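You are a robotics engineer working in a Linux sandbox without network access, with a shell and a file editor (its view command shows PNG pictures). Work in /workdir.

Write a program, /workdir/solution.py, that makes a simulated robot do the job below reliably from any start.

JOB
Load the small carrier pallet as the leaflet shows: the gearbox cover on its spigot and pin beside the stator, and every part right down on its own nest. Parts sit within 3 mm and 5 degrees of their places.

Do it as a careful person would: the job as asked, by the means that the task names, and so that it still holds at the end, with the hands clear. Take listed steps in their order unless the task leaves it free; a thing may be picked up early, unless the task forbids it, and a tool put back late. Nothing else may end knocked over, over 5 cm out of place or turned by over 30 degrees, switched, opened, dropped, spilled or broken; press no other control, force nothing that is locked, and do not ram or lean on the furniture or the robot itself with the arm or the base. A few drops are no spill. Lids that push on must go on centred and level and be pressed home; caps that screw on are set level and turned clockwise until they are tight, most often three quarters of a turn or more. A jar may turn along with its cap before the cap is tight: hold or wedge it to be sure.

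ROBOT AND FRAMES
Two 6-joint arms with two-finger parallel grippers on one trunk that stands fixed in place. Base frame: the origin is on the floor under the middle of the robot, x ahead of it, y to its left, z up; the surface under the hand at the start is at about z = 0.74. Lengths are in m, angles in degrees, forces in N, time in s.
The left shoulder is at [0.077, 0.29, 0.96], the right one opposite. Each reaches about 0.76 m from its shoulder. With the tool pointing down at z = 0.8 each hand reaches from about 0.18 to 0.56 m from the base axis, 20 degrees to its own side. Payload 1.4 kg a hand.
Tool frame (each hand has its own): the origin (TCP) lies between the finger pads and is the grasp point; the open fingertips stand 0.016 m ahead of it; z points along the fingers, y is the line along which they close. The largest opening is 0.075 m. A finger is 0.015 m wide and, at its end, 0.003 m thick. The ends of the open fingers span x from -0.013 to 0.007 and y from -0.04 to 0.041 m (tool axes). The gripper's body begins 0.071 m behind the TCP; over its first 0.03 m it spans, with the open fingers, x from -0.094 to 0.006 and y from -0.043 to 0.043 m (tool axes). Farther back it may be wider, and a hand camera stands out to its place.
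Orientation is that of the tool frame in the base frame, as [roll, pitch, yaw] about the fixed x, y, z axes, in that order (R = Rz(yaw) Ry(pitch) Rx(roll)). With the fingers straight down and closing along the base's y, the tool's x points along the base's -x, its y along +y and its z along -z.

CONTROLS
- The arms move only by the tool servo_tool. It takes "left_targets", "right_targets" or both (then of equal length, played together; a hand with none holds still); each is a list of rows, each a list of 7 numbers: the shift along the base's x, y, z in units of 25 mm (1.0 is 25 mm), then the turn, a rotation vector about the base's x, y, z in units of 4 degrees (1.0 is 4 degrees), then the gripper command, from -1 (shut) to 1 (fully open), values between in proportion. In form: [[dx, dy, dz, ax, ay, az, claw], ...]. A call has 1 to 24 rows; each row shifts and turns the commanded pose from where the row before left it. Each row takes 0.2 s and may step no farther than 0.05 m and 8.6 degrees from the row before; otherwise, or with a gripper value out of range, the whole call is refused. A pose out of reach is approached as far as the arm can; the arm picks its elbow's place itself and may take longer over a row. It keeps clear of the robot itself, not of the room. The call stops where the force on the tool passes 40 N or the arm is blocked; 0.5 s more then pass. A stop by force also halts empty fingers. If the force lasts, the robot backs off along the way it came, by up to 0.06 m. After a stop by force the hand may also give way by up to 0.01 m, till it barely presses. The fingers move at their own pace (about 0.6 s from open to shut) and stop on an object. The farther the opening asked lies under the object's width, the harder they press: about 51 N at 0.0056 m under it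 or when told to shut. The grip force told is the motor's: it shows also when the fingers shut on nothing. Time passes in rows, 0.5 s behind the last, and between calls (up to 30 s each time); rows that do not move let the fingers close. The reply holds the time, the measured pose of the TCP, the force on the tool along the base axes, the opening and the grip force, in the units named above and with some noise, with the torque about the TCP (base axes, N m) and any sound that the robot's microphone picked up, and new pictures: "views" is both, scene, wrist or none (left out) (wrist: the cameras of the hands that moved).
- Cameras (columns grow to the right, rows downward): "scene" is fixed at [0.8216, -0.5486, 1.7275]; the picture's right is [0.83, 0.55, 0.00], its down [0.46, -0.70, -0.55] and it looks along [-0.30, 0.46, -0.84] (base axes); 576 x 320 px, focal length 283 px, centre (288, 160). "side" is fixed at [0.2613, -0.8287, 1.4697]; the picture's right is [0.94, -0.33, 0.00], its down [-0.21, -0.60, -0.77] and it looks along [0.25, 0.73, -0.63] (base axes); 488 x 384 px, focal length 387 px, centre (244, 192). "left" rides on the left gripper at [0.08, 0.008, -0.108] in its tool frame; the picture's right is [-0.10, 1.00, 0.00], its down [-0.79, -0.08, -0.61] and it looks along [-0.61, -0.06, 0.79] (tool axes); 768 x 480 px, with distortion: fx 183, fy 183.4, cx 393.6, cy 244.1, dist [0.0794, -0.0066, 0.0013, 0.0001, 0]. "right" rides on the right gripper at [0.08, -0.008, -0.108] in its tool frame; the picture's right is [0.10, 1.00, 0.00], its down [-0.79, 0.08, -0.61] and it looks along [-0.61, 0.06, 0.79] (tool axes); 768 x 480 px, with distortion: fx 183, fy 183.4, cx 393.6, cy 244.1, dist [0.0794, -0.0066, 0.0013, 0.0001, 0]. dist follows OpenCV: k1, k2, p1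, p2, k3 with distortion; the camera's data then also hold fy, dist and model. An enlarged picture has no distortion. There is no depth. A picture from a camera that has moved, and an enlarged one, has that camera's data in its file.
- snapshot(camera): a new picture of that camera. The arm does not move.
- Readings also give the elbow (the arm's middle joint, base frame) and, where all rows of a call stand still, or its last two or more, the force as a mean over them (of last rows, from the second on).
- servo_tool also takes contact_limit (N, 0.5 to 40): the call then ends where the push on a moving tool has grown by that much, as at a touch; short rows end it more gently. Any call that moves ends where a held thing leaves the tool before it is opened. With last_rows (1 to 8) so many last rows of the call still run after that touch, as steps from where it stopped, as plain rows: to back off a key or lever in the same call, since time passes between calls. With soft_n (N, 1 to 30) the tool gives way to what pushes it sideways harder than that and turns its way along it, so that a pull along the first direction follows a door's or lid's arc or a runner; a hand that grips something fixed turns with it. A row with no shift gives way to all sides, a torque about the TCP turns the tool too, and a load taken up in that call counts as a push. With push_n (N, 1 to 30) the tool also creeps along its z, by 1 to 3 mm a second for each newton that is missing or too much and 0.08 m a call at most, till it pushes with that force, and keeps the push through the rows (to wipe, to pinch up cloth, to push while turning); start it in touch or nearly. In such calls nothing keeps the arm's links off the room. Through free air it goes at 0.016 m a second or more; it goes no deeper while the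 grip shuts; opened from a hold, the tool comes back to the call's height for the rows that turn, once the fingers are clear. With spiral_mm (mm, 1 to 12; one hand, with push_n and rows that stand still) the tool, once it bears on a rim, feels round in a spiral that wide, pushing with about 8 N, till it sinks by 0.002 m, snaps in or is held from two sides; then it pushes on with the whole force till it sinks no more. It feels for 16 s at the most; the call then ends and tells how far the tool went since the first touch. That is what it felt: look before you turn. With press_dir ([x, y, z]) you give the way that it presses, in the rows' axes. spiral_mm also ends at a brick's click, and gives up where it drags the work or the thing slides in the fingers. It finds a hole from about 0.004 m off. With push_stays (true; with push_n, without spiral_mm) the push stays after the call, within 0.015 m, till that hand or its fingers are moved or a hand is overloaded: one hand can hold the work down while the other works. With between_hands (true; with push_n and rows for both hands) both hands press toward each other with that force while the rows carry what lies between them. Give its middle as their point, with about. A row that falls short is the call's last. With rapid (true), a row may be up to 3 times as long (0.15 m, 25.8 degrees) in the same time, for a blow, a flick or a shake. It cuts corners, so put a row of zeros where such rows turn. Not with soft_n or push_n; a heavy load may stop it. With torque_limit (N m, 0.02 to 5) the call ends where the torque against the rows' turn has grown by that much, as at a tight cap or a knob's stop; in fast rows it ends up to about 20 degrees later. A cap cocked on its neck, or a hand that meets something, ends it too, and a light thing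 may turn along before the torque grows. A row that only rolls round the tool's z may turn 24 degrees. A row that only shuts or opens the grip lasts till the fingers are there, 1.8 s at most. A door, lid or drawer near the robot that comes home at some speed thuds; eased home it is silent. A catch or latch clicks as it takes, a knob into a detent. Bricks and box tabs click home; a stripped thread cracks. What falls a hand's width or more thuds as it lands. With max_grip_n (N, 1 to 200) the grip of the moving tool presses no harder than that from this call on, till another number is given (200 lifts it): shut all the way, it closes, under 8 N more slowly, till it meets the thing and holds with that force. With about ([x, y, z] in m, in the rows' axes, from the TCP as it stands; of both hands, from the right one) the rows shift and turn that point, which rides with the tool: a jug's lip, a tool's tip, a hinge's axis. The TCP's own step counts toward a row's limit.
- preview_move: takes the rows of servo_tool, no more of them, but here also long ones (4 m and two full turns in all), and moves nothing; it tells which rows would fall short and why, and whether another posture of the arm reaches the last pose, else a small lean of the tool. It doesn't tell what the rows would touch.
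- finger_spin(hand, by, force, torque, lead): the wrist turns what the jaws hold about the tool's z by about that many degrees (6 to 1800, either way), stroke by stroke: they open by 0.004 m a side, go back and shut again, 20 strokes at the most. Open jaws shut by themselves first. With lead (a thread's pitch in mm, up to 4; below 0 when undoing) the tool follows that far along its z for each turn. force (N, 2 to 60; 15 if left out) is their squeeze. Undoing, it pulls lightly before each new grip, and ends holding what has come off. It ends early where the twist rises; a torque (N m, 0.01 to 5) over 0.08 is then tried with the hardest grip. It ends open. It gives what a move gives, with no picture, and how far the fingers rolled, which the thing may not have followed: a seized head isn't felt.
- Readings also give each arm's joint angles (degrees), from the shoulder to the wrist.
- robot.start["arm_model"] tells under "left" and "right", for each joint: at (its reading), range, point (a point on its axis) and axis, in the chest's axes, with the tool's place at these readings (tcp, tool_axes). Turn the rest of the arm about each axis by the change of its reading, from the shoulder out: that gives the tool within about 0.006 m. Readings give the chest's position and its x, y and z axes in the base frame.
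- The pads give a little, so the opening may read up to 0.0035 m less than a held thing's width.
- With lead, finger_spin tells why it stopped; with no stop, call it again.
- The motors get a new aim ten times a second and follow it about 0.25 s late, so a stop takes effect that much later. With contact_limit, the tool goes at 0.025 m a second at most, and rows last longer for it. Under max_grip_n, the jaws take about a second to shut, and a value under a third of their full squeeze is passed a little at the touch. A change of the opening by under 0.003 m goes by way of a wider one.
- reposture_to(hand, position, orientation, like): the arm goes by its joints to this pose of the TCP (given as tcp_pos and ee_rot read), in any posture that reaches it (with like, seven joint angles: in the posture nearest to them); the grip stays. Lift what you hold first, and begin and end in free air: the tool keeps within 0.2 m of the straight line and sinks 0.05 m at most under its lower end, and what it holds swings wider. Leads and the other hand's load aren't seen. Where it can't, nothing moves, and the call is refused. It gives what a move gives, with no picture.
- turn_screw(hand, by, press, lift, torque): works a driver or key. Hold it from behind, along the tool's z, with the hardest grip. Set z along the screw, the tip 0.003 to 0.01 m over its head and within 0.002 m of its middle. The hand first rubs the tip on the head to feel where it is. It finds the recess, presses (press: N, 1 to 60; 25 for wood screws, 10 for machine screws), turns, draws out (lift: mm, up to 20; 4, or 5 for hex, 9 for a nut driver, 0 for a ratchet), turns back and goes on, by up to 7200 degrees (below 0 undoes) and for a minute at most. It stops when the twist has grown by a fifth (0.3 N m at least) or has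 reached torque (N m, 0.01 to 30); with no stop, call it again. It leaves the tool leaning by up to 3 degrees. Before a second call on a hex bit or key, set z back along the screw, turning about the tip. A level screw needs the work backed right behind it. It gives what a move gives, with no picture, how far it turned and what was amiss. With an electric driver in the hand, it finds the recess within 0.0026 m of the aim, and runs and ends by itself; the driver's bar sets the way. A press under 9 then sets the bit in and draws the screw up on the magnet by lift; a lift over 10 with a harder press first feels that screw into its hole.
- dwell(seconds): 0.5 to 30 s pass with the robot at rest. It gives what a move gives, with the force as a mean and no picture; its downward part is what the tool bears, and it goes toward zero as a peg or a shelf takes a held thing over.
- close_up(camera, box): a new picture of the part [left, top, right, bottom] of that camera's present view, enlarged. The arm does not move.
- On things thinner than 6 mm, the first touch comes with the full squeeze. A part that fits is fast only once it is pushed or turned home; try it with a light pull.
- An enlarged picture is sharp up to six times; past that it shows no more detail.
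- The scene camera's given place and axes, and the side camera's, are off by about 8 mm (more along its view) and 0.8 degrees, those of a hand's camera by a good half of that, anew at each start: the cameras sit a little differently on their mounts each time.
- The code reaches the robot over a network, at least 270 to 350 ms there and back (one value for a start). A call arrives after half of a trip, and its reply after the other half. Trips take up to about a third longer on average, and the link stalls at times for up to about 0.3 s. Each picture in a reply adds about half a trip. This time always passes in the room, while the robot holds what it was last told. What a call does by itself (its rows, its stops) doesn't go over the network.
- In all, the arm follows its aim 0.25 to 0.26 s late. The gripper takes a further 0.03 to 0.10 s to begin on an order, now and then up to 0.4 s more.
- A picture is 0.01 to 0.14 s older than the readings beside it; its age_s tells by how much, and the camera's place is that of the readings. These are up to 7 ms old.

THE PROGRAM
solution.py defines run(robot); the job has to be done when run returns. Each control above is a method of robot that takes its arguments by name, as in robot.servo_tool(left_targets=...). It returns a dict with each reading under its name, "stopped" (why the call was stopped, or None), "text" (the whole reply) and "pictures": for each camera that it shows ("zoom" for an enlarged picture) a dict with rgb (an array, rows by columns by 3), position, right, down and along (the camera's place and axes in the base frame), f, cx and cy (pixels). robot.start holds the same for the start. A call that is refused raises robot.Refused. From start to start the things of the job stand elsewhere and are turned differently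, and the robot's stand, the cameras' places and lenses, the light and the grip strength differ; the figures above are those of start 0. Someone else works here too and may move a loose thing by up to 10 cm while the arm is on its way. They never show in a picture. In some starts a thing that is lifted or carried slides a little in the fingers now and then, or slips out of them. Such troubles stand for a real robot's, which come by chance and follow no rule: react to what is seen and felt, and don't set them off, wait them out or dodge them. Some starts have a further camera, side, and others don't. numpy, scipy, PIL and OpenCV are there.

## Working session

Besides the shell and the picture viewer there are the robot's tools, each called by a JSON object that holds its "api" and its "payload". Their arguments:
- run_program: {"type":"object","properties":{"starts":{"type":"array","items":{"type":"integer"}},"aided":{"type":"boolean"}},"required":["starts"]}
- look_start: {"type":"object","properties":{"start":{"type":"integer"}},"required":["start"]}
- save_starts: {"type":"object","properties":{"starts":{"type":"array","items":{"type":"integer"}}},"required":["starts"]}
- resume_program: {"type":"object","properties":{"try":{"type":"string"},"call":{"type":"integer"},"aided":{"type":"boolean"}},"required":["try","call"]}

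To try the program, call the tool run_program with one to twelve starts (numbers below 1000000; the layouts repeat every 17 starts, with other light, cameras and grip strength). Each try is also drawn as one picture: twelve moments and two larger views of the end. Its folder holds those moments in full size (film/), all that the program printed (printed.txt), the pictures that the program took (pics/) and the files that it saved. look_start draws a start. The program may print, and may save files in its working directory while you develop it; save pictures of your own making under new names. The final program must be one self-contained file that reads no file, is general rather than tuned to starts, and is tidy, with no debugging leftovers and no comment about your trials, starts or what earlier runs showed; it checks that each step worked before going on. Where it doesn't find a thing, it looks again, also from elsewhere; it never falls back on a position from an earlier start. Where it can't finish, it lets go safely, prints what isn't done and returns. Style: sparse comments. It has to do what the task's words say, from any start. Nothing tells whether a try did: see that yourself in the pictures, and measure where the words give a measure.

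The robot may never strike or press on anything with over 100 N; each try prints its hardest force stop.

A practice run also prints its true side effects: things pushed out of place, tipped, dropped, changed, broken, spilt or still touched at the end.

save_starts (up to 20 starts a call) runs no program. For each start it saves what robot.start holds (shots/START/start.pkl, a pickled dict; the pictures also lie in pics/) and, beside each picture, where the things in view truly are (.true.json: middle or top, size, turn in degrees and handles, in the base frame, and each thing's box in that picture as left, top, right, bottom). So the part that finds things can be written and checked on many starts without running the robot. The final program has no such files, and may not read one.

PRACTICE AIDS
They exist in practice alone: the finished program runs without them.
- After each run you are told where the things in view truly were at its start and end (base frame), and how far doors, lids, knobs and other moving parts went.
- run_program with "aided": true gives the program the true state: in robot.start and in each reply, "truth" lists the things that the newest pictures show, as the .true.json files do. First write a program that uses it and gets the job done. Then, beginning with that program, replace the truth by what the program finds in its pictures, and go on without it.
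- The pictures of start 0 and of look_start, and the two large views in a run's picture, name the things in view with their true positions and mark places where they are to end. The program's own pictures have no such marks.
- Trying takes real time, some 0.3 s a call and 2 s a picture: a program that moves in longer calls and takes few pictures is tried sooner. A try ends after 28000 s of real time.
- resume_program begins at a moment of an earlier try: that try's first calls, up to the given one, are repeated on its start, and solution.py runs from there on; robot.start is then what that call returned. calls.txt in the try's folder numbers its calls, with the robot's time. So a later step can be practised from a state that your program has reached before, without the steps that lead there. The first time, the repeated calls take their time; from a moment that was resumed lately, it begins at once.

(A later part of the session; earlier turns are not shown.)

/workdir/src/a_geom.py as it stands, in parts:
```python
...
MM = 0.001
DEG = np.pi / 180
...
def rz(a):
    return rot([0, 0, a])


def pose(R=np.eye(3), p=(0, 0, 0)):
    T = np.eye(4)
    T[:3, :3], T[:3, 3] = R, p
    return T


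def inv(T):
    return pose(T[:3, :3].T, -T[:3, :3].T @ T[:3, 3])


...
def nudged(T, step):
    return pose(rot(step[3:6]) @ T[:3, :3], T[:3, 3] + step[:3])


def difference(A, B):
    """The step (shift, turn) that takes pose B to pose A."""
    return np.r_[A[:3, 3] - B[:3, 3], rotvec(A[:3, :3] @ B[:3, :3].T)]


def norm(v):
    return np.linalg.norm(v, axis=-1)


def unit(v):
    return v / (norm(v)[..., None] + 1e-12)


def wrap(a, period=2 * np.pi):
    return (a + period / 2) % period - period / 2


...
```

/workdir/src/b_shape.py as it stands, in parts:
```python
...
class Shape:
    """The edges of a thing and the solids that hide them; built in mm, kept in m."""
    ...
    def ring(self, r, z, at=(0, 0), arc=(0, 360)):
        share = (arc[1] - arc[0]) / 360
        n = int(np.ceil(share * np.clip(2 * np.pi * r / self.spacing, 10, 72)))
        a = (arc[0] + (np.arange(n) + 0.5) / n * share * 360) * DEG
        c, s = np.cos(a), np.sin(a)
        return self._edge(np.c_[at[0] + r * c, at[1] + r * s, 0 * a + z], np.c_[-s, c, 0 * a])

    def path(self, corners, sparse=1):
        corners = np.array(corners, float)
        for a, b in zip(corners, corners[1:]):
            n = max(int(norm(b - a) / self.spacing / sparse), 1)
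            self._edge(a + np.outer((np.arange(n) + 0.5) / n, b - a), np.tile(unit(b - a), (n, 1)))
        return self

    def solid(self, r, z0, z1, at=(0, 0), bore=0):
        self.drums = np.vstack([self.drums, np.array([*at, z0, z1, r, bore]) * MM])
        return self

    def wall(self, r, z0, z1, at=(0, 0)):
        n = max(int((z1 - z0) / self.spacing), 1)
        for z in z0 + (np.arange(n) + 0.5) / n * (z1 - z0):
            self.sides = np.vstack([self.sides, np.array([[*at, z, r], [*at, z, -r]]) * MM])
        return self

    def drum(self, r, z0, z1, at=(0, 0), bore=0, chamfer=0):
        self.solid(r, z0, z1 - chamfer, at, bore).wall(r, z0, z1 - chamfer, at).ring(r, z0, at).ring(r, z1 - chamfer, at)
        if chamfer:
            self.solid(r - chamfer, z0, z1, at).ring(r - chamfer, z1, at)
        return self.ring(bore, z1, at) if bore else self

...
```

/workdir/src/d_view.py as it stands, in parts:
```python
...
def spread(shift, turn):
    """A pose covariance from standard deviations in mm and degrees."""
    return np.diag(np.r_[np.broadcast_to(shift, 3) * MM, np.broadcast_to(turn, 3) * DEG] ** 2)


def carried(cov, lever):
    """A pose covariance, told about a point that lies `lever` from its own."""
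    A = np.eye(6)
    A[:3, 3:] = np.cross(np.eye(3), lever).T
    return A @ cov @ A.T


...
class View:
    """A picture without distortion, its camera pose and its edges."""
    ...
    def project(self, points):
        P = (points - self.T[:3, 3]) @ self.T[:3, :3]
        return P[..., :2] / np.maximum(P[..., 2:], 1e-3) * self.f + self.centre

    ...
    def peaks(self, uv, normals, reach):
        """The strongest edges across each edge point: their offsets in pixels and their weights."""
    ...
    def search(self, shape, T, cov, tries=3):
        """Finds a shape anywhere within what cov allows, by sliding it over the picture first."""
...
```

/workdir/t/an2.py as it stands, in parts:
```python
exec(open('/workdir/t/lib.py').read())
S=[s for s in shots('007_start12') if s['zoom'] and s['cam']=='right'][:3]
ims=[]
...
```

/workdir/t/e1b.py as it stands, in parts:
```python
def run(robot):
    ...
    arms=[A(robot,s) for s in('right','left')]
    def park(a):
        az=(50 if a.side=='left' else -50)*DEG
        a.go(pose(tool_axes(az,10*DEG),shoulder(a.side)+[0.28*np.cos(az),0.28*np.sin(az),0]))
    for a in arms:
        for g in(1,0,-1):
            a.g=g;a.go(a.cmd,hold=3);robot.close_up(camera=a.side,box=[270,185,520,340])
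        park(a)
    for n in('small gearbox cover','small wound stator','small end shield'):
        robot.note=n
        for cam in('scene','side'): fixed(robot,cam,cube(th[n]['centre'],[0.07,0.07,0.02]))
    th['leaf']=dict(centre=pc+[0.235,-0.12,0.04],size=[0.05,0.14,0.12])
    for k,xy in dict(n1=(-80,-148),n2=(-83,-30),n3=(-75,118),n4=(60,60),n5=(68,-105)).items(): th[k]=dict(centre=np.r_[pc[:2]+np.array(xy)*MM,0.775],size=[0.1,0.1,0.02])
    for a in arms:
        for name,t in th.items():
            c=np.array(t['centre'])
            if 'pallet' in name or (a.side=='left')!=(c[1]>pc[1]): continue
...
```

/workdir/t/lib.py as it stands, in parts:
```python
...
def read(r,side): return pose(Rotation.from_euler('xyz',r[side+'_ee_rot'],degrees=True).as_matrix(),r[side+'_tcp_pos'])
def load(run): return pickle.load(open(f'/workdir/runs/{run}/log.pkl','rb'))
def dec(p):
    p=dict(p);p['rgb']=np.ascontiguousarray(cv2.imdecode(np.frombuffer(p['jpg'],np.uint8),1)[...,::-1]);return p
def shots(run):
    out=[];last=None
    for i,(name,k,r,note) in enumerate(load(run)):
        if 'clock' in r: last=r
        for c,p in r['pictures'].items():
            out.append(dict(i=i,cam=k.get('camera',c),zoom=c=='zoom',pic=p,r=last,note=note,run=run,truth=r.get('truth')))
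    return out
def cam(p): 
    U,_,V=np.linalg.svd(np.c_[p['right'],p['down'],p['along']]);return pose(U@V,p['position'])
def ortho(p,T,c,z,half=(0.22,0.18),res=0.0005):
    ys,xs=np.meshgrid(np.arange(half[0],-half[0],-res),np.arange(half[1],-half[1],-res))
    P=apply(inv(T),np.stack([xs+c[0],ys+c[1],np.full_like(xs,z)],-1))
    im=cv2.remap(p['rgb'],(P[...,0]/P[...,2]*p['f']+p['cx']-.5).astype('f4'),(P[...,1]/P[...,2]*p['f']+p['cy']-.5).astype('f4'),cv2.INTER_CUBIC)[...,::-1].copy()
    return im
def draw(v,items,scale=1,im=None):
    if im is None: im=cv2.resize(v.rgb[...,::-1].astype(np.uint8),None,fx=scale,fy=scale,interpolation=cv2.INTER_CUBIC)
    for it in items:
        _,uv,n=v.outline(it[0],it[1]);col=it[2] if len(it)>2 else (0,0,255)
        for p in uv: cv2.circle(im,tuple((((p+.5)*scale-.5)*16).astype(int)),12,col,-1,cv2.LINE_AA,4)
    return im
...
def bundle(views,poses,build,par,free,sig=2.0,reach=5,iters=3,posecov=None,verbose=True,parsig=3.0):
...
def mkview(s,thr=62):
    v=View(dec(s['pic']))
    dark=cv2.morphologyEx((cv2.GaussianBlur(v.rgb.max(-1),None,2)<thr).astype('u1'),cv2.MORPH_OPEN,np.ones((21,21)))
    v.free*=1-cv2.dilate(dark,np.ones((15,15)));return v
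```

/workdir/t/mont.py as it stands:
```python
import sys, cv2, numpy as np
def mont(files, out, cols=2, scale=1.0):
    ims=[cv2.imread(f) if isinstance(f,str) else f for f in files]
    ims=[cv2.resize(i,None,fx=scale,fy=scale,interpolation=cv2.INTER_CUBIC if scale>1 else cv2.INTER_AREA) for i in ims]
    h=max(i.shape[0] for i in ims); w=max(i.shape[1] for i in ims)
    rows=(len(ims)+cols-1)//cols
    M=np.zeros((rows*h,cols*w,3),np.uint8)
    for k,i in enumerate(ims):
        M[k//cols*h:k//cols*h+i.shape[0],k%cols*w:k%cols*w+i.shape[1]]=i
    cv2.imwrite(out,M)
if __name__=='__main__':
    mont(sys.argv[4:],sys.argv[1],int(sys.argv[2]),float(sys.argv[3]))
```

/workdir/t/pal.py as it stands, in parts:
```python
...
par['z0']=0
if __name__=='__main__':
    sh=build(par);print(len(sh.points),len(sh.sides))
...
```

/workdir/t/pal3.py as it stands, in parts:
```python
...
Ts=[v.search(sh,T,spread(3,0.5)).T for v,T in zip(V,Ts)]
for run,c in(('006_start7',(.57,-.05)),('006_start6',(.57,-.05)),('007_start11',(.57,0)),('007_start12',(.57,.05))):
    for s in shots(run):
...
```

View /workdir/t/a.png

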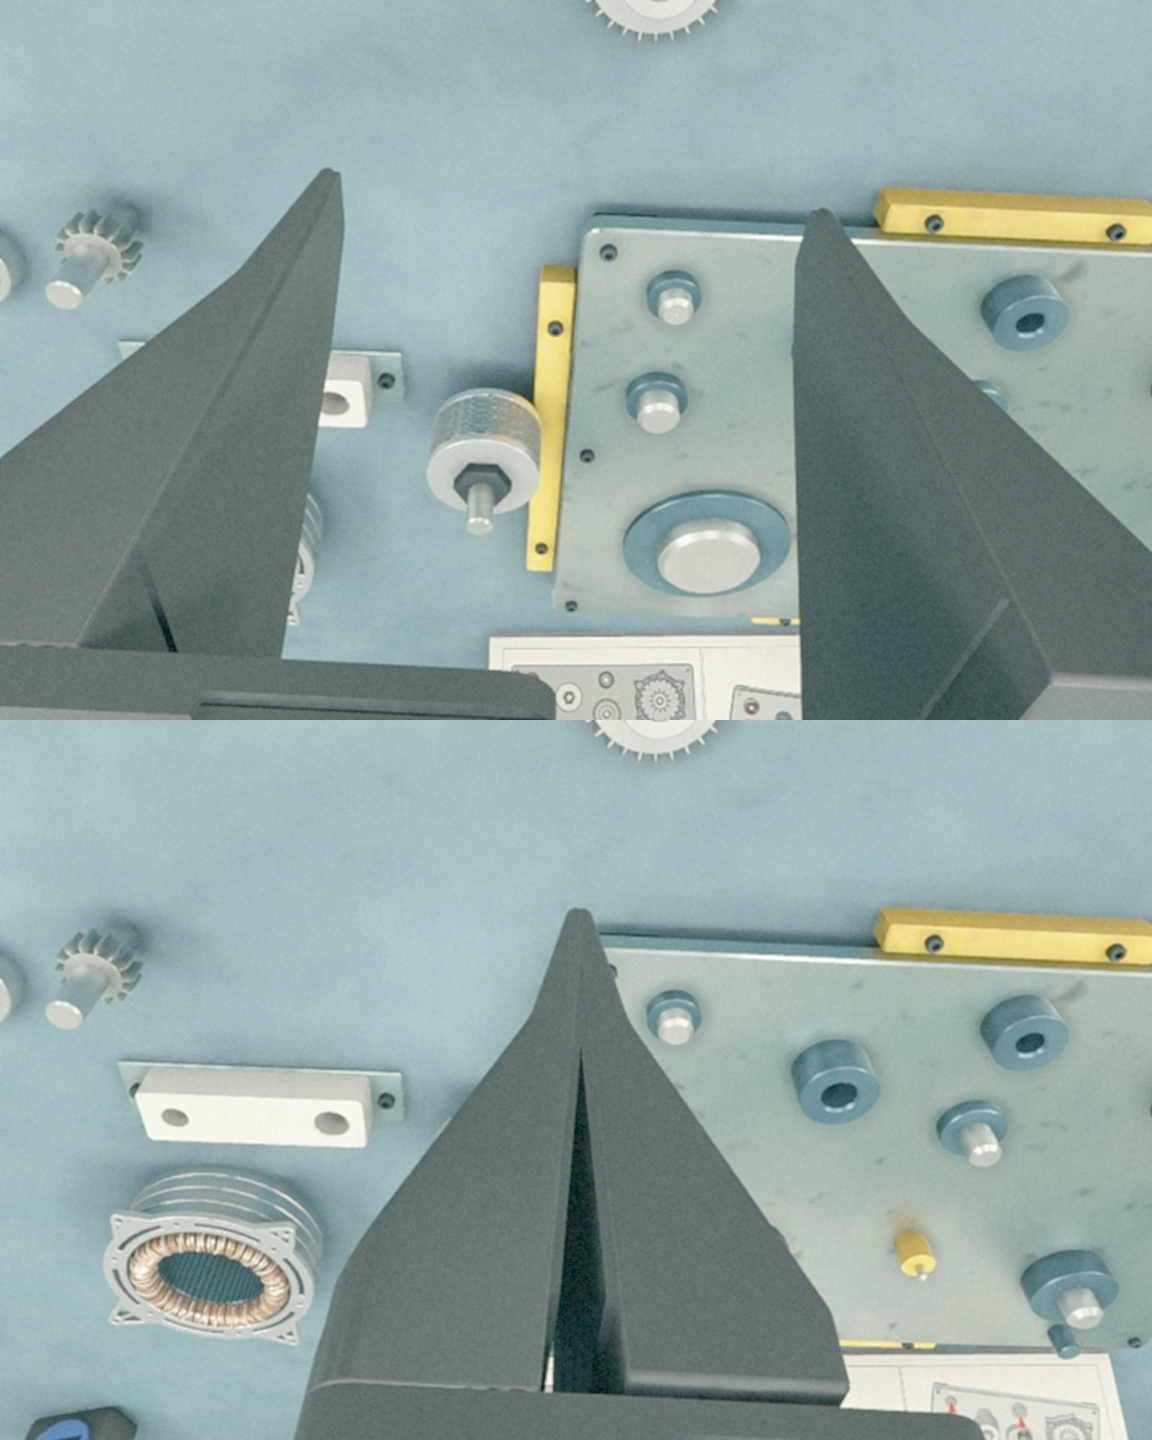

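```bash
cd /workdir; cat > t/fing.py <<'E'
exec(open('/workdir/t/lib.py').read())
from scipy.optimize import least_squares
U=np.repeat([MM,DEG],3)
S=[s for s in shots('007_start12') if s['zoom'] and s['cam']=='right'][:3]
v=View(dec(S[0]['pic']));mount=inv(read(S[0]['r'],'right'))@v.T
obs=dict(tip=[(-1,75,329,169),(1,75,823,208),(-1,0,573,188),(1,0,586,189)],
 kink=[(-1,75,242,271),(1,75,911,322),(-1,0,530,298),(1,0,630,306)],base=[(-1,0,339,555),(1,0,832,595)],
 ik=[(-1,75,343,230),(1,75,796,265)],far=[(-1,75,282,658),(1,75,803,700)],crease=[(-1,75,78,645),(1,75,1075,719),(-1,0,543,668),(1,0,628,672)])
def res(x):
    v.T=nudged(mount,x[:6]*U);o=[]
    for P,(k,L) in zip(x[6:].reshape(-1,3),obs.items()):
        for sg,w,a,b in L: o+=list(v.project(np.array([P[0],sg*(w/2+P[1]),P[2]])*MM)-(np.array([a,b])/1.5-.5))
    P=x[6:].reshape(-1,3)
    return np.r_[o,x[:3]/4,x[3:6]/.1,P[0,0]-6.5,P[0,2]-15.5,P[0,1]-1.6,P[2,0]-6.5,P[3,1],P[4,1]-1.5]
x=least_squares(res,np.r_[np.zeros(6),np.tile([0,3,0],6)]).x;print(x[:6]);print(x[6:].reshape(-1,3),abs(res(x)).max())
P0=x[6:].reshape(-1,3)
G=[]
for r in('006_start1','006_start7','006_start6','007_start11','007_start12'):
    for side in('left','right'):
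        S=[s for s in shots(r) if s['zoom'] and s['cam']==side][:3]
        V=[View(dec(s['pic'])) for s in S]
        G.append([inv(read(S[0]['r'],side))@V[0].T,V,[s['r'][side+'_width']*1000 for s in S]])
P=np.array([P0[2],P0[1],P0[0]+[0,1.3,-1.5],P0[0]+[0,.5,0],P0[0]*[1,0,1]+[0,0,-.5],P0[3],P0[4]]);Pi=P.copy()
NS=[14,10,1,2,5,16]
def pts(P,w):
    A=np.vstack([a+np.outer((np.arange(n)+.5)/n,b-a) for a,b,n in zip(P,P[1:],NS)])+[0,w/2,0];t=np.vstack([np.tile(unit(b-a),(n,1)) for a,b,n in zip(P,P[1:],NS)])
    if w<20: A,t=A[:27],t[:27]
    return np.vstack([A,A*[1,-1,1]])*MM,np.vstack([t,t*[1,-1,1]])
X=np.zeros((len(G),6))
for i,(m,V,W) in enumerate(G):
    sh=Shape();sh.points,sh.tangents=pts(P,W[0]);V[0].T=m
    f=V[0].search(sh,np.eye(4),carried(spread(4,.5),-m[:3,3]));X[i]=difference(inv(f.T)@m,m)/U;print('%.2f'%f.match,end=' ')
for it in range(4):
    M=[]
    for x,(m,V,W) in zip(X,G):
        for v,w in zip(V,W):
            v.T=nudged(m,x*U);A,t=pts(P,w);uv=v.project(A);n=unit(v.project(A+t*1e-4)-uv)[:,::-1]*[1,-1];o,wt=v.peaks(uv,n,6 if it<2 else 3)
            M.append((uv+n*o[:,:1],n,wt[:,0]))
    def res(z):
        P=z[:21].reshape(-1,3);X=z[21:].reshape(-1,6);o=[];k=0
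        for x,(m,V,W) in zip(X,G):
            T=nudged(m,x*U)
            for v,w in zip(V,W):
                v.T=T;uv,n,wt=M[k];k+=1;o.append(((v.project(pts(P,w)[0])-uv)*n).sum(1)*wt)
        return np.r_[np.hstack(o),(X/[6,6,6,.8,.8,.8]).ravel(),(P-Pi).ravel()/5,(P[3,0]-6.5)*3,(P[3,2]-15.7)*3]
    r=least_squares(res,np.r_[P.ravel(),X.ravel()],loss='soft_l1',f_scale=.5,max_nfev=15);P=r.x[:21].reshape(-1,3);X=r.x[21:].reshape(-1,6);print(np.median(abs(r.fun)))
print(P.round(2).tolist());print(X,X.mean(0),X.std(0))
E
python3 t/fing.py
```

```text
[-3.56  -0.378  7.003  0.541  0.021 -0.126]
[[  5.054   1.145  15.062]
 [  4.87    6.639 -12.125]
 [  8.168  22.246 -55.275]
 [ -8.3     0.693  17.731]
 [-44.747  -0.025 -37.496]
 [  7.717   3.468 -64.325]] 9.580820298482593
0.70 0.69 0.70 0.63 0.68 0.70 0.68 0.71 0.71 0.70 0.46186863181647636
0.4002714682335912
0.38493423392798576
0.35033966502190406
[[9.85, 7.96, -18.62], [9.81, 6.39, -14.74], [10.1, 9.76, -34.74], [6.44, -1.64, 15.69], [6.48, 0.15, 16.47], [-6.85, -0.18, 13.54], [-43.95, 1.64, -31.08]]
[[ 4.375  0.28  -0.062 -0.093  0.206 -0.343]
 [-5.743  5.411 -1.53   0.276 -0.045  0.109]
 [ 4.949 -4.721  2.905 -0.304 -0.445 -0.181]
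 [-2.855  2.246 -0.738 -0.131  0.418  0.208]
 [ 0.83   1.527 -3.604 -0.697  0.11  -0.37 ]
 [-0.596  4.882  2.361  0.208  0.004 -0.074]
 [-0.305  0.913  2.987 -0.325 -0.195 -0.269]
 [ 0.952  2.815 -2.782  0.051 -0.287  0.225]
 [ 6.861 -5.181 -0.389 -0.509  0.391  0.272]
 [-0.186  0.944  5.723  0.629  0.176  0.52 ]] [ 0.828  0.911  0.487 -0.089  0.033  0.01 ] [3.564 3.332 2.776 0.375 0.269 0.285]
```

```bash
cd /workdir; python3 - <<'E'
s=open('t/fing.py').read()
s=s.replace(";Pi=P.copy()",";P=np.array([[6.5,21,-50],[6.5,6.6,-11],[6.5,2.4,14],[6.5,1.5,15.7],[6,0,16],[-7,0,15],[-44,1,-32]]);Pi=P.copy();SG=np.array([[1,5,.01],[1,3,1],[.3,1,.1],[.1,.2,.1],[.3,.1,.3],[2,.2,1],[5,1,.01]])*.3")
s=s.replace("(P-Pi).ravel()/5","((P-Pi)/SG).ravel()").replace("range(4)","range(6)").replace("if it<2","if it<3")
s+='''
ims=[]
for i in(0,5):
  for j in(0,2):
    m,V,W=G[i];V[j].T=nudged(m,X[i]*U);sh=Shape();sh.points,sh.tangents=pts(P,W[j]);ims.append(draw(V[j],[(sh,np.eye(4))]))
mont(ims,'/workdir/t/a.png',2,0.8)
'''
open('t/fing.py','w').write(s)
E
python3 t/fing.py | tail -14
```

```text
0.4217590698633686
0.4195963978495119
0.41863876690538876
[[8.2, 21.34, -50.0], [8.0, 6.39, -13.6], [7.66, 1.74, 14.0], [6.5, 1.5, 15.7], [5.84, -0.14, 16.1], [-8.02, -0.23, 14.97], [-48.12, 1.77, -32.0]]
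[[ 2.159  0.533  0.963  0.055  0.407 -0.335]
 [-7.97   5.29  -0.661  0.209  0.202  0.104]
 [ 2.659 -4.683  3.686 -0.275 -0.149 -0.183]
 [-4.917  1.979  0.348 -0.27   0.55   0.182]
 [-1.332  1.881 -2.582 -0.513  0.286 -0.346]
 [-2.601  4.747  3.425  0.136  0.12  -0.087]
 [-2.355  1.169  4.081 -0.176 -0.072 -0.264]
 [-1.173  2.589 -1.749 -0.066 -0.129  0.208]
 [ 4.727 -5.096  0.596 -0.47   0.57   0.284]
 [-2.259  0.744  6.84   0.517  0.309  0.504]] [-1.306  0.915  1.495 -0.085  0.21   0.007] [3.539 3.262 2.793 0.305 0.251 0.277]
```

View /workdir/t/a.png

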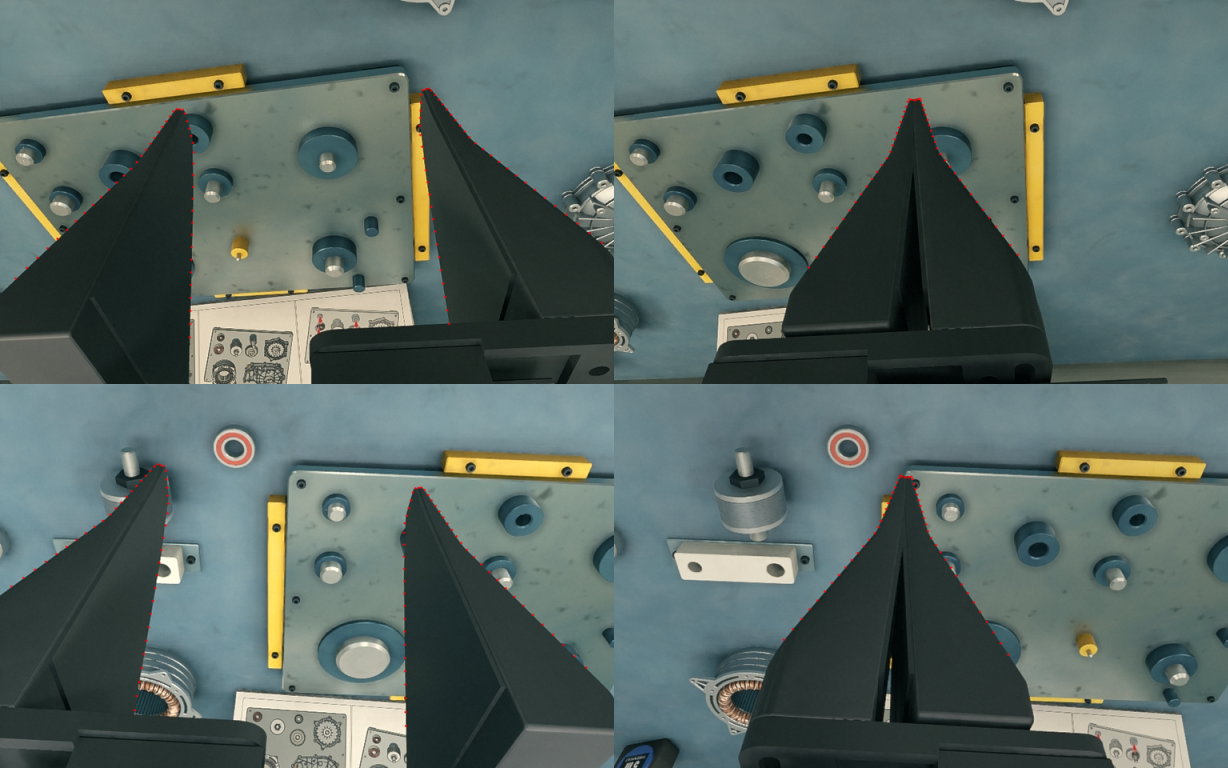

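```bash
cd /workdir; cat > t/an2.py <<'E'
exec(open('/workdir/t/lib.py').read())
import json
def pic(f):
    p=json.load(open(f+'.json'));p['rgb']=cv2.imread(f+'.png')[...,::-1].copy();return p
def grid(im,res,c):
    h,w=im.shape[:2]
    for k in range(-12,13):
        x=int(w/2-k*.01/res);y=int(h/2-k*.01/res)
        cv2.line(im,(x,0),(x,8),(0,255,255));cv2.line(im,(0,y),(8,y),(0,255,255))
    cv2.drawMarker(im,(w//2,h//2),(0,0,255));return im
# camera of start 0 corrected by the pallet fit
def fixcam(p): return nudged(cam(p),np.array([-5.523,9.661,-18.075,-0.656,-0.99,-0.777])*np.repeat([MM,DEG],3))
ims=[]
for f,c,yaw,z,h in(('008',(.705,.401),-121,.762,.11),('008',(.516,.432),89,.755,.0733),('010',(.763,-.279),-50,.782,.0733)):
    p=pic(f'/workdir/runs/002_start0/pics/{f}_zoom');T=pose(rz((yaw+90)*DEG),[*c,0]);res=h/400 if h>.1 else h/293.3
    ims.append(grid(ortho(p,inv(T)@fixcam(p),(0,0),z,(h,h*.75 if h>.1 else h),res),res,0));print(res,ims[-1].shape)
S=[s for r in('006_start7','006_start6','007_start11','007_start12') for s in shots(r) if s['note']=='leaf' if isinstance(s['note'],str)]
ims.append(dec(S[0]['pic'])['rgb'][...,::-1])
mont(ims,'/workdir/t/a.png',2,1)
E
python3 t/an2.py
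```

```text
0.000275 (600, 800, 3)
0.0002499147630412547 (587, 587, 3)
0.0002499147630412547 (587, 587, 3)
```

View /workdir/t/a.png

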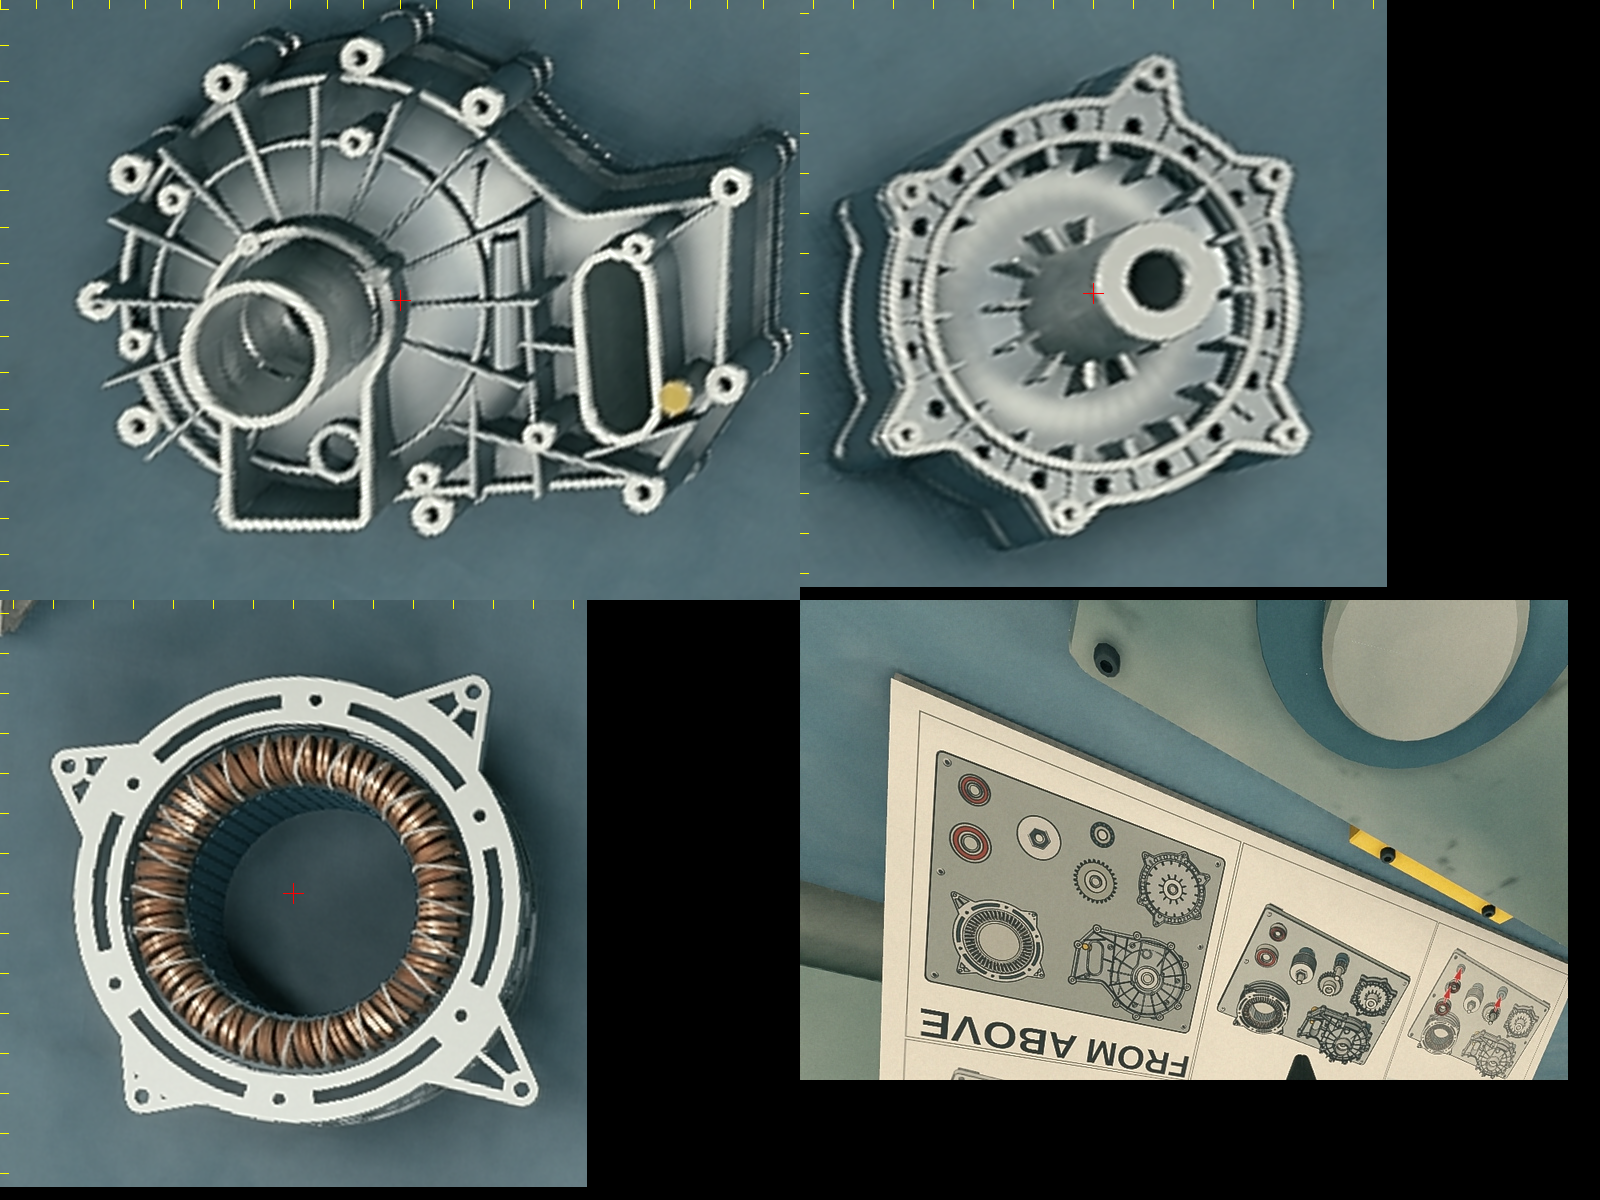

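```bash
cd /workdir; cat > t/an3.py <<'E'
exec(open('/workdir/t/lib.py').read())
S=[s for r in('006_start7',) for s in shots(r) if isinstance(s['note'],str) and s['note']=='leaf']
im=dec(S[0]['pic'])['rgb'][...,::-1]
src=np.float32([[147.5,162.5],[417.5,264],[384.5,427],[134.5,375]])
xy=np.float32([[-133.4,-178.2],[-133.4,178.2],[133.4,178.2],[133.4,-178.2]])
dst=np.float32(np.c_[600-xy[:,1]*3,450-xy[:,0]*3])
o=cv2.warpPerspective(im,cv2.getPerspectiveTransform(src,dst),(1200,900),flags=cv2.INTER_LANCZOS4)
for x,y in[(68.7,105),(-75,118),(-51,8),(-49,-148),(-113,-148),(68.7,-105),(44,7),(-115,8),(-83,-70),(125.35,125.66),(26.1,147.8)]: cv2.drawMarker(o,(int(600-y*3),int(450-x*3)),(0,0,255),0,9)
cv2.imwrite('/workdir/t/a.png',o)
E
python3 t/an3.py
```

```text
(no output)
```

View /workdir/t/a.png

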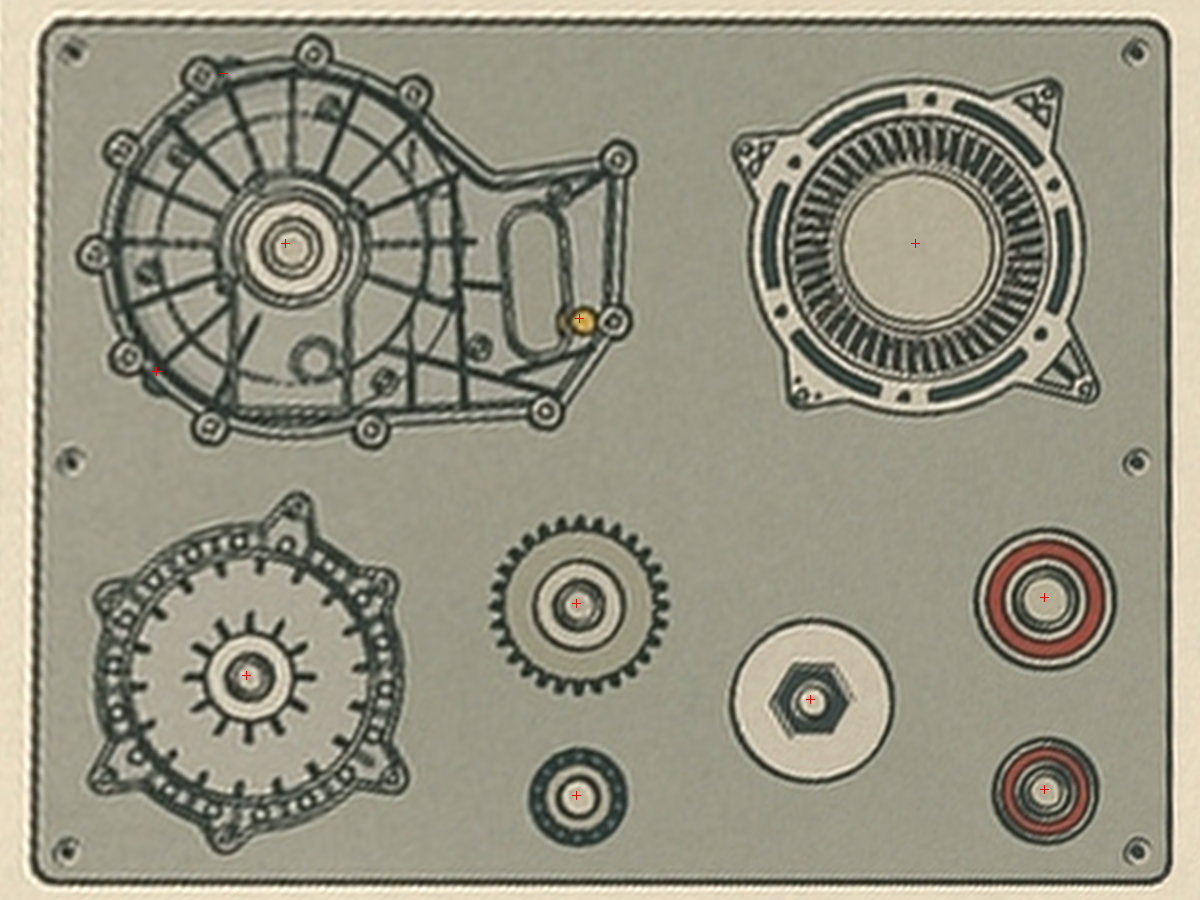

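```bash
cd /workdir; cat > t/parts.py <<'E'
exec(open('/workdir/t/lib.py').read())
def lugged(s,R,z,lugs,r,half):
    "rim with pointed lugs"
    A=[np.degrees(np.arctan2(y,x)) for x,y in lugs];o=np.argsort(A)
    for i,j in zip(o,np.roll(o,-1)):
        a=A[i];b=A[j]+360*(A[j]<a)
        s.ring(R,z,arc=(a+half[i],b-half[j]))
        c=np.array(lugs[i]);ang=[]
        for sg in(-1,1):
            foot=R*np.array([np.cos((a+sg*half[i])*DEG),np.sin((a+sg*half[i])*DEG)]);d=foot-c
            t=np.arctan2(d[1],d[0])-sg*np.arccos(r/norm(d));ang.append(a+wrap(t-a*DEG)/DEG)
            s.path([(*foot,z),(*(c+r*np.array([np.cos(t),np.sin(t)])),z)])
        s.ring(r,z,c,ang)
def xy(p,k,n): return [(p[f'{k}{i}x'],p[f'{k}{i}y']) for i in range(n)]
def put(k,L): return {f'{k}{i}{a}':v for i,c in enumerate(L) for a,v in zip('xy',c)}
def bearing(p): return Shape(2).drum(p['R'],p['z0'],p['h']-p['c'],bore=0).ring(p['R']-p['c'],p['h']).ring(p['s1'],p['zs']).ring(p['s0'],p['zs']).ring(p['b'],p['zb'])
def gear(p): return Shape(2).solid(p['root'],0,p['z1']).ring(p['root'],p['z1']).drum(p['R'],p['z1'],p['h'],bore=p['b'])
def pinion(p): return Shape(1.5).drum(p['r0'],p['z0'],15).solid(14,16,p['z1']-3).solid(p['root'],15,p['z1']).ring(p['root'],p['z1']).drum(p['r'],p['z1'],p['h'],chamfer=p['c'])
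def rotor(p): return Shape(2).drum(p['r0'],p['zb'],p['z0']).drum(p['R'],p['z0'],p['z1']).ring(p['R'],p['za']).ring(p['R'],p['zc']).solid(11.5,p['z1'],p['zn']).drum(p['r'],p['zn'],p['h'],chamfer=p['c'])
def stator(p):
    s=Shape(2.5).solid(52,0,p['h']-1,bore=29).solid(p['R'],p['h']-4,p['h'],bore=29).wall(p['Rb'],0,p['h']-4).ring(p['Ri'],p['h'])
    for k in range(4): s.ring(p['Rb'],p[f'z{k}'])
    L=xy(p,'l',4);lugged(s,p['R'],p['h'],L,p['lr'],[p[f'a{i}'] for i in range(4)])
    for c in L: s.ring(p['lh'],p['h'],c)
    for k in range(6):
        a=p['ph']+60*k
        s.ring(p['hr'],p['h'],(p['hR']*np.cos(a*DEG),p['hR']*np.sin(a*DEG))).ring(p['s0'],p['h'],arc=(a+11,a+49)).ring(p['s1'],p['h'],arc=(a+11,a+49))
    return s
def shield(p):
    s=Shape(2.5).solid(p['R']-.5,0,p['z']-.5).drum(p['r'],p['zh'],p['h'],bore=p['b']).ring(p['R1'],p['z1']).ring(p['R2'],p['z1'])
    L=xy(p,'l',6);lugged(s,p['R'],p['z'],L,p['lr'],[p[f'a{i}'] for i in range(6)]);lugged(s,p['Rb'],p['z0'],L,p['lr'],[p[f'a{i}'] for i in range(6)])
    for c in L: s.ring(p['lh'],p['zl'],c).solid(4,0,p['z']-.5,c).solid(7,0,p['z']-.5,np.array(c)*(1-6/norm(np.array(c))))
    return s
def cover(p):
    s=Shape(2.5).solid(59,0,18).solid(40,0,25).solid(28,0,18,(-22,-75)).solid(24,0,18,(0,-82)).solid(24,0,18,(-34,-45)).drum(p['r'],p['zh'],p['h'],bore=p['b'])
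    for c in xy(p,'l',11): s.drum(p['lr'],p['z0'],p['z'],c,bore=p['lh'])
    s.ring(p['yr'],p['yz'],(p['yx'],p['yy']))
    a,b=xy(p,'s',2)
    for r in(p['s0'],p['s1']):
        s.ring(r,p['sz'],a,(-85,95)).ring(r,p['sz'],b,(95,275))
        for sg in(-1,1): s.path([(a[0],a[1]+sg*r,p['sz']),(b[0],b[1]+sg*r,p['sz'])])
    for d in(0,p['ut']): s.path([(-20,p['u0']-d,p['uz']),(p['ux']+d,p['u0']-d,p['uz']),(p['ux']+d,p['u1']+d,p['uz']),(-20,p['u1']+d,p['uz'])])
    return s
M={'wide sealed bearing':(bearing,dict(R=23.5,z0=.8,h=14,c=1,s1=19.7,s0=13,zs=13.8,b=10.3,zb=13.5),['R','h'],(0,0)),
'narrow sealed bearing':(bearing,dict(R=17.5,z0=.6,h=11,c=.8,s1=14.7,s0=9.8,zs=10.8,b=7.8,zb=10.6),['R','h'],(0,0)),
'small drive gear':(gear,dict(root=24.5,z1=12,R=14,h=26,b=8),['h','root'],(0,0)),
'pinion shaft':(pinion,dict(r0=6,z0=1,z1=36,root=10.5,r=6,h=60,c=1),['h','z0'],(0,0)),
'finished rotor':(rotor,dict(r0=7.5,zb=1,z0=22,R=27,z1=57,za=25,zc=54,zn=63,r=5.5,h=84,c=1),['h','R'],(0,0)),
'small wound stator':(stator,dict(h=41,R=56,Rb=53,Ri=43.5,z0=1,z1=9,z2=18,z3=27,lr=4,lh=2,ph=-3.5,hr=1.8,hR=49.5,s0=47,s1=50.5,a0=12,a1=12,a2=12,a3=12,**put('l',[(52.8,-42.5),(34.3,58.8),(-48.8,40.3),(-46.8,-54.8)])),['h','R','ph'],(2,2.5)),
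'small end shield':(shield,dict(R=51.5,Rb=51.5,z=15,z0=.5,r=15,zh=18,h=32,b=7.5,R1=43.5,R2=41,z1=16,lr=4.5,lh=2,zl=15.5,**{f'a{i}':12 for i in range(6)},**put('l',[(57.7,-15.7),(32,-45.3),(-33,-48.7),(-53.3,7.7),(-33.3,48.7),(27.3,47)])),['h','R','l0y'],(2,0)),
'small gearbox cover':(cover,dict(r=20.3,zh=32,h=45,b=17.3,lr=5.7,z0=1,z=22,lh=2.2,yr=4.2,yz=24,yx=-25,yy=-98,s0=8.5,s1=11,sz=25,ut=2.5,u0=21,u1=-20,ux=-57,uz=33,**put('s',[(5,-80.7),(-26.7,-83.3)]),**put('l',[(65,-7.7),(51.3,-41),(29.3,-108.7),(-25,-107.7),(-54.3,-85),(-61,-26.7),(-60,27.3),(-36.7,54.3),(-2.3,65.7),(32.3,56.3),(57,30.3)])),['h','l3x','l3y'],(2,-21.5))}
RUNS=('006_start7','006_start6','007_start11','007_start12')
if __name__=='__main__':
  SS={r:shots(r) for r in RUNS};ims=[];out={}
  for name,(build,par,fix,off) in M.items():
    sh=build(par);V=[];Ts=[];ids=[]
    for r in RUNS:
        t=[t for t in SS[r][0]['truth'] if t['name']==name][0]
        if t['tilt']: continue
        T=pose(rz((t['yaw']+90)*DEG),[*t['centre'][:2],.74])@pose(p=[-off[0]*MM,-off[1]*MM,0])
        for s in SS[r]:
            if isinstance(s['note'],str) and s['note']==name:
                v=mkview(s,40);cov=carried(spread(8,2.5 if s['cam'] in('left','right') else .6),T[:3,3]-v.T[:3,3])
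                f=v.search(sh,T,cov);print('%.2f'%f.match,end=' ');v.blurred={}
                V.append((f.match,v,f.T,(r,s['i'])))
    top=np.median([x[0] for x in V]);V=[x for x in V if x[0]>top*.8];Ts=[x[2] for x in V];ids=[x[3] for x in V];V=[x[1] for x in V]
    free=[k for k in par if k not in fix]
    for sg,re,n in((4,10,4),(2,6,4),(1.2,4,4)): par,ms=bundle(V,Ts,build,par,free,sg,re,n,verbose=False,posecov=spread(5,1),parsig=1)
    print('\n',name,ms.round(2),{k:round(float(v),1) for k,v in par.items()})
    out[name]=(par,ids,Ts)
    for i in(len(V)-1,):
        im=draw(V[i],[(build(par),Ts[i])]);ims.append(im)
  pickle.dump(out,open('/workdir/t/parts.pkl','wb'))
  mont(ims,'/workdir/t/a.png',3,.72)
E
time python3 t/parts.py
```

```text
0.65 0.62 0.61 0.64 0.62 0.64 0.68 0.62 0.65 0.56 0.59 0.59 
 wide sealed bearing [0.87 0.88 0.82 0.9  0.9  0.87 0.87 0.82 0.9  0.78 0.86 0.84] {'R': 23.5, 'z0': 0.8, 'h': 14.0, 'c': 0.0, 's1': 19.6, 's0': 14.2, 'zs': 14.7, 'b': 10.3, 'zb': 14.0}
0.70 0.66 0.69 0.69 0.70 0.70 0.71 0.70 0.75 0.67 0.71 0.66 
 narrow sealed bearing [0.88 0.85 0.76 0.87 0.9  0.88 0.89 0.8  0.84 0.81 0.88 0.86] {'R': 17.5, 'z0': 0.7, 'h': 11.0, 'c': -0.0, 's1': 14.6, 's0': 10.7, 'zs': 11.8, 'b': 7.7, 'zb': 11.1}
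0.68 0.63 0.82 0.73 0.74 0.72 0.66 0.67 0.71 0.65 0.63 0.71 
 small drive gear [0.7  0.62 0.79 0.76 0.77 0.71 0.68 0.65 0.77 0.65 0.65 0.67] {'root': 24.5, 'z1': 13.0, 'R': 14.3, 'h': 26.0, 'b': 7.6}
0.48 0.52 0.44 0.49 0.58 0.61 0.43 0.55 0.49 0.49 0.53 0.56 
 pinion shaft [0.79 0.71 0.82 0.77 0.74 0.76 0.77 0.7  0.81 0.81 0.71 0.76] {'r0': 5.9, 'z0': 1.0, 'z1': 34.0, 'root': 11.2, 'r': 6.8, 'h': 60.0, 'c': -0.0}
0.68 0.51 0.52 0.49 0.72 0.53 0.47 0.49 0.52 
 finished rotor [0.83 0.87 0.81 0.83 0.92 0.86 0.73 0.79 0.83] {'r0': 8.7, 'zb': 2.5, 'z0': 23.1, 'R': 27.0, 'z1': 56.3, 'za': 27.7, 'zc': 56.3, 'zn': 64.5, 'r': 6.0, 'h': 84.0, 'c': -0.0}
0.61 0.58 0.53 0.54 0.53 0.57 0.53 0.50 0.57 0.59 0.57 0.63 0.59 0.61 0.56 0.60 0.59 0.55 0.51 0.56 0.52 0.45 0.53 0.52 0.60 0.57 0.53 0.51 0.52 0.52 0.53 0.49 
 small wound stator [0.78 0.77 0.81 0.84 0.79 0.81 0.82 0.79 0.79 0.79 0.78 0.8  0.83 0.8  0.83 0.82 0.8  0.79 0.79 0.82 0.79 0.77 0.82 0.75 0.8  0.8  0.83 0.83 0.83 0.81 0.8  0.75] {'h': 41.0, 'R': 56.0, 'Rb': 54.5, 'Ri': 44.0, 'z0': 2.8, 'z1': 10.6, 'z2': 19.6, 'z3': 28.6, 'lr': 3.3, 'lh': 3.0, 'ph': -3.5, 'hr': 1.2, 'hR': 50.3, 's0': 48.1, 's1': 51.2, 'a0': 14.5, 'a1': 14.5, 'a2': 14.1, 'a3': 14.8, 'l0x': 54.5, 'l0y': -43.3, 'l1x': 32.4, 'l1y': 59.6, 'l2x': -51.6, 'l2y': 38.2, 'l3x': -46.7, 'l3y': -58.7}
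0.58 0.52 0.56 0.57 0.58 0.58 0.57 0.50 0.65 0.60 0.57 0.58 0.59 0.57 0.58 0.55 0.51 0.55 0.51 0.55 0.59 0.59 0.58 0.53 0.52 0.54 0.55 0.55 0.56 0.57 0.57 0.57 
 small end shield [0.67 0.63 0.65 0.66 0.61 0.64 0.69 0.62 0.69 0.69 0.65 0.59 0.62 0.63 0.64 0.64 0.57 0.59 0.63 0.62 0.65 0.76 0.67 0.59 0.65 0.64 0.62 0.62 0.7  0.67 0.6  0.63] {'R': 51.5, 'Rb': 51.2, 'z': 15.7, 'z0': 1.9, 'r': 15.1, 'zh': 13.7, 'h': 32.0, 'b': 7.4, 'R1': 42.8, 'R2': 42.8, 'z1': 15.5, 'lr': 3.7, 'lh': 3.6, 'zl': 16.1, 'a0': 11.1, 'a1': 10.7, 'a2': 10.8, 'a3': 10.0, 'a4': 10.6, 'a5': 11.1, 'l0x': 59.1, 'l0y': -15.7, 'l1x': 32.6, 'l1y': -45.8, 'l2x': -34.9, 'l2y': -50.0, 'l3x': -55.7, 'l3y': 7.6, 'l4x': -35.3, 'l4y': 49.8, 'l5x': 28.0, 'l5y': 48.8}
0.48 0.39 0.44 0.44 0.47 0.36 0.55 0.38 0.51 0.43 0.41 0.42 0.43 0.51 0.46 0.45 0.31 0.24 0.37 0.41 0.43 0.42 0.46 0.48 0.39 0.35 0.43 0.43 0.43 0.41 0.38 0.40 
 small gearbox cover [0.7  0.57 0.64 0.65 0.63 0.74 0.72 0.71 0.69 0.68 0.64 0.63 0.64 0.68 0.65 0.66 0.59 0.61 0.62 0.64 0.68 0.72 0.58 0.48 0.67 0.65 0.67 0.64 0.6  0.63] {'r': 19.9, 'zh': 29.2, 'h': 45.0, 'b': 16.4, 'lr': 5.4, 'z0': 0.5, 'z': 18.0, 'lh': 1.8, 'yr': 4.2, 'yz': 24.6, 'yx': -25.1, 'yy': -97.7, 's0': 10.1, 's1': 10.1, 'sz': 21.6, 'ut': 0.0, 'u0': 19.7, 'u1': -18.8, 'ux': -55.5, 'uz': 29.3, 's0x': 5.7, 's0y': -81.0, 's1x': -27.4, 's1y': -83.0, 'l0x': 65.3, 'l0y': -7.0, 'l1x': 51.6, 'l1y': -40.5, 'l2x': 29.4, 'l2y': -109.1, 'l3x': -25.0, 'l3y': -107.7, 'l4x': -55.1, 'l4y': -85.2, 'l5x': -61.2, 'l5y': -26.9, 'l6x': -59.8, 'l6y': 26.8, 'l7x': -36.5, 'l7y': 54.6, 'l8x': -2.1, 'l8y': 65.6, 'l9x': 33.0, 'l9y': 56.8, 'l10x': 58.1, 'l10y': 30.7}
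real	0m54.897s
user	1m18.569s
sys	0m1.400s
```

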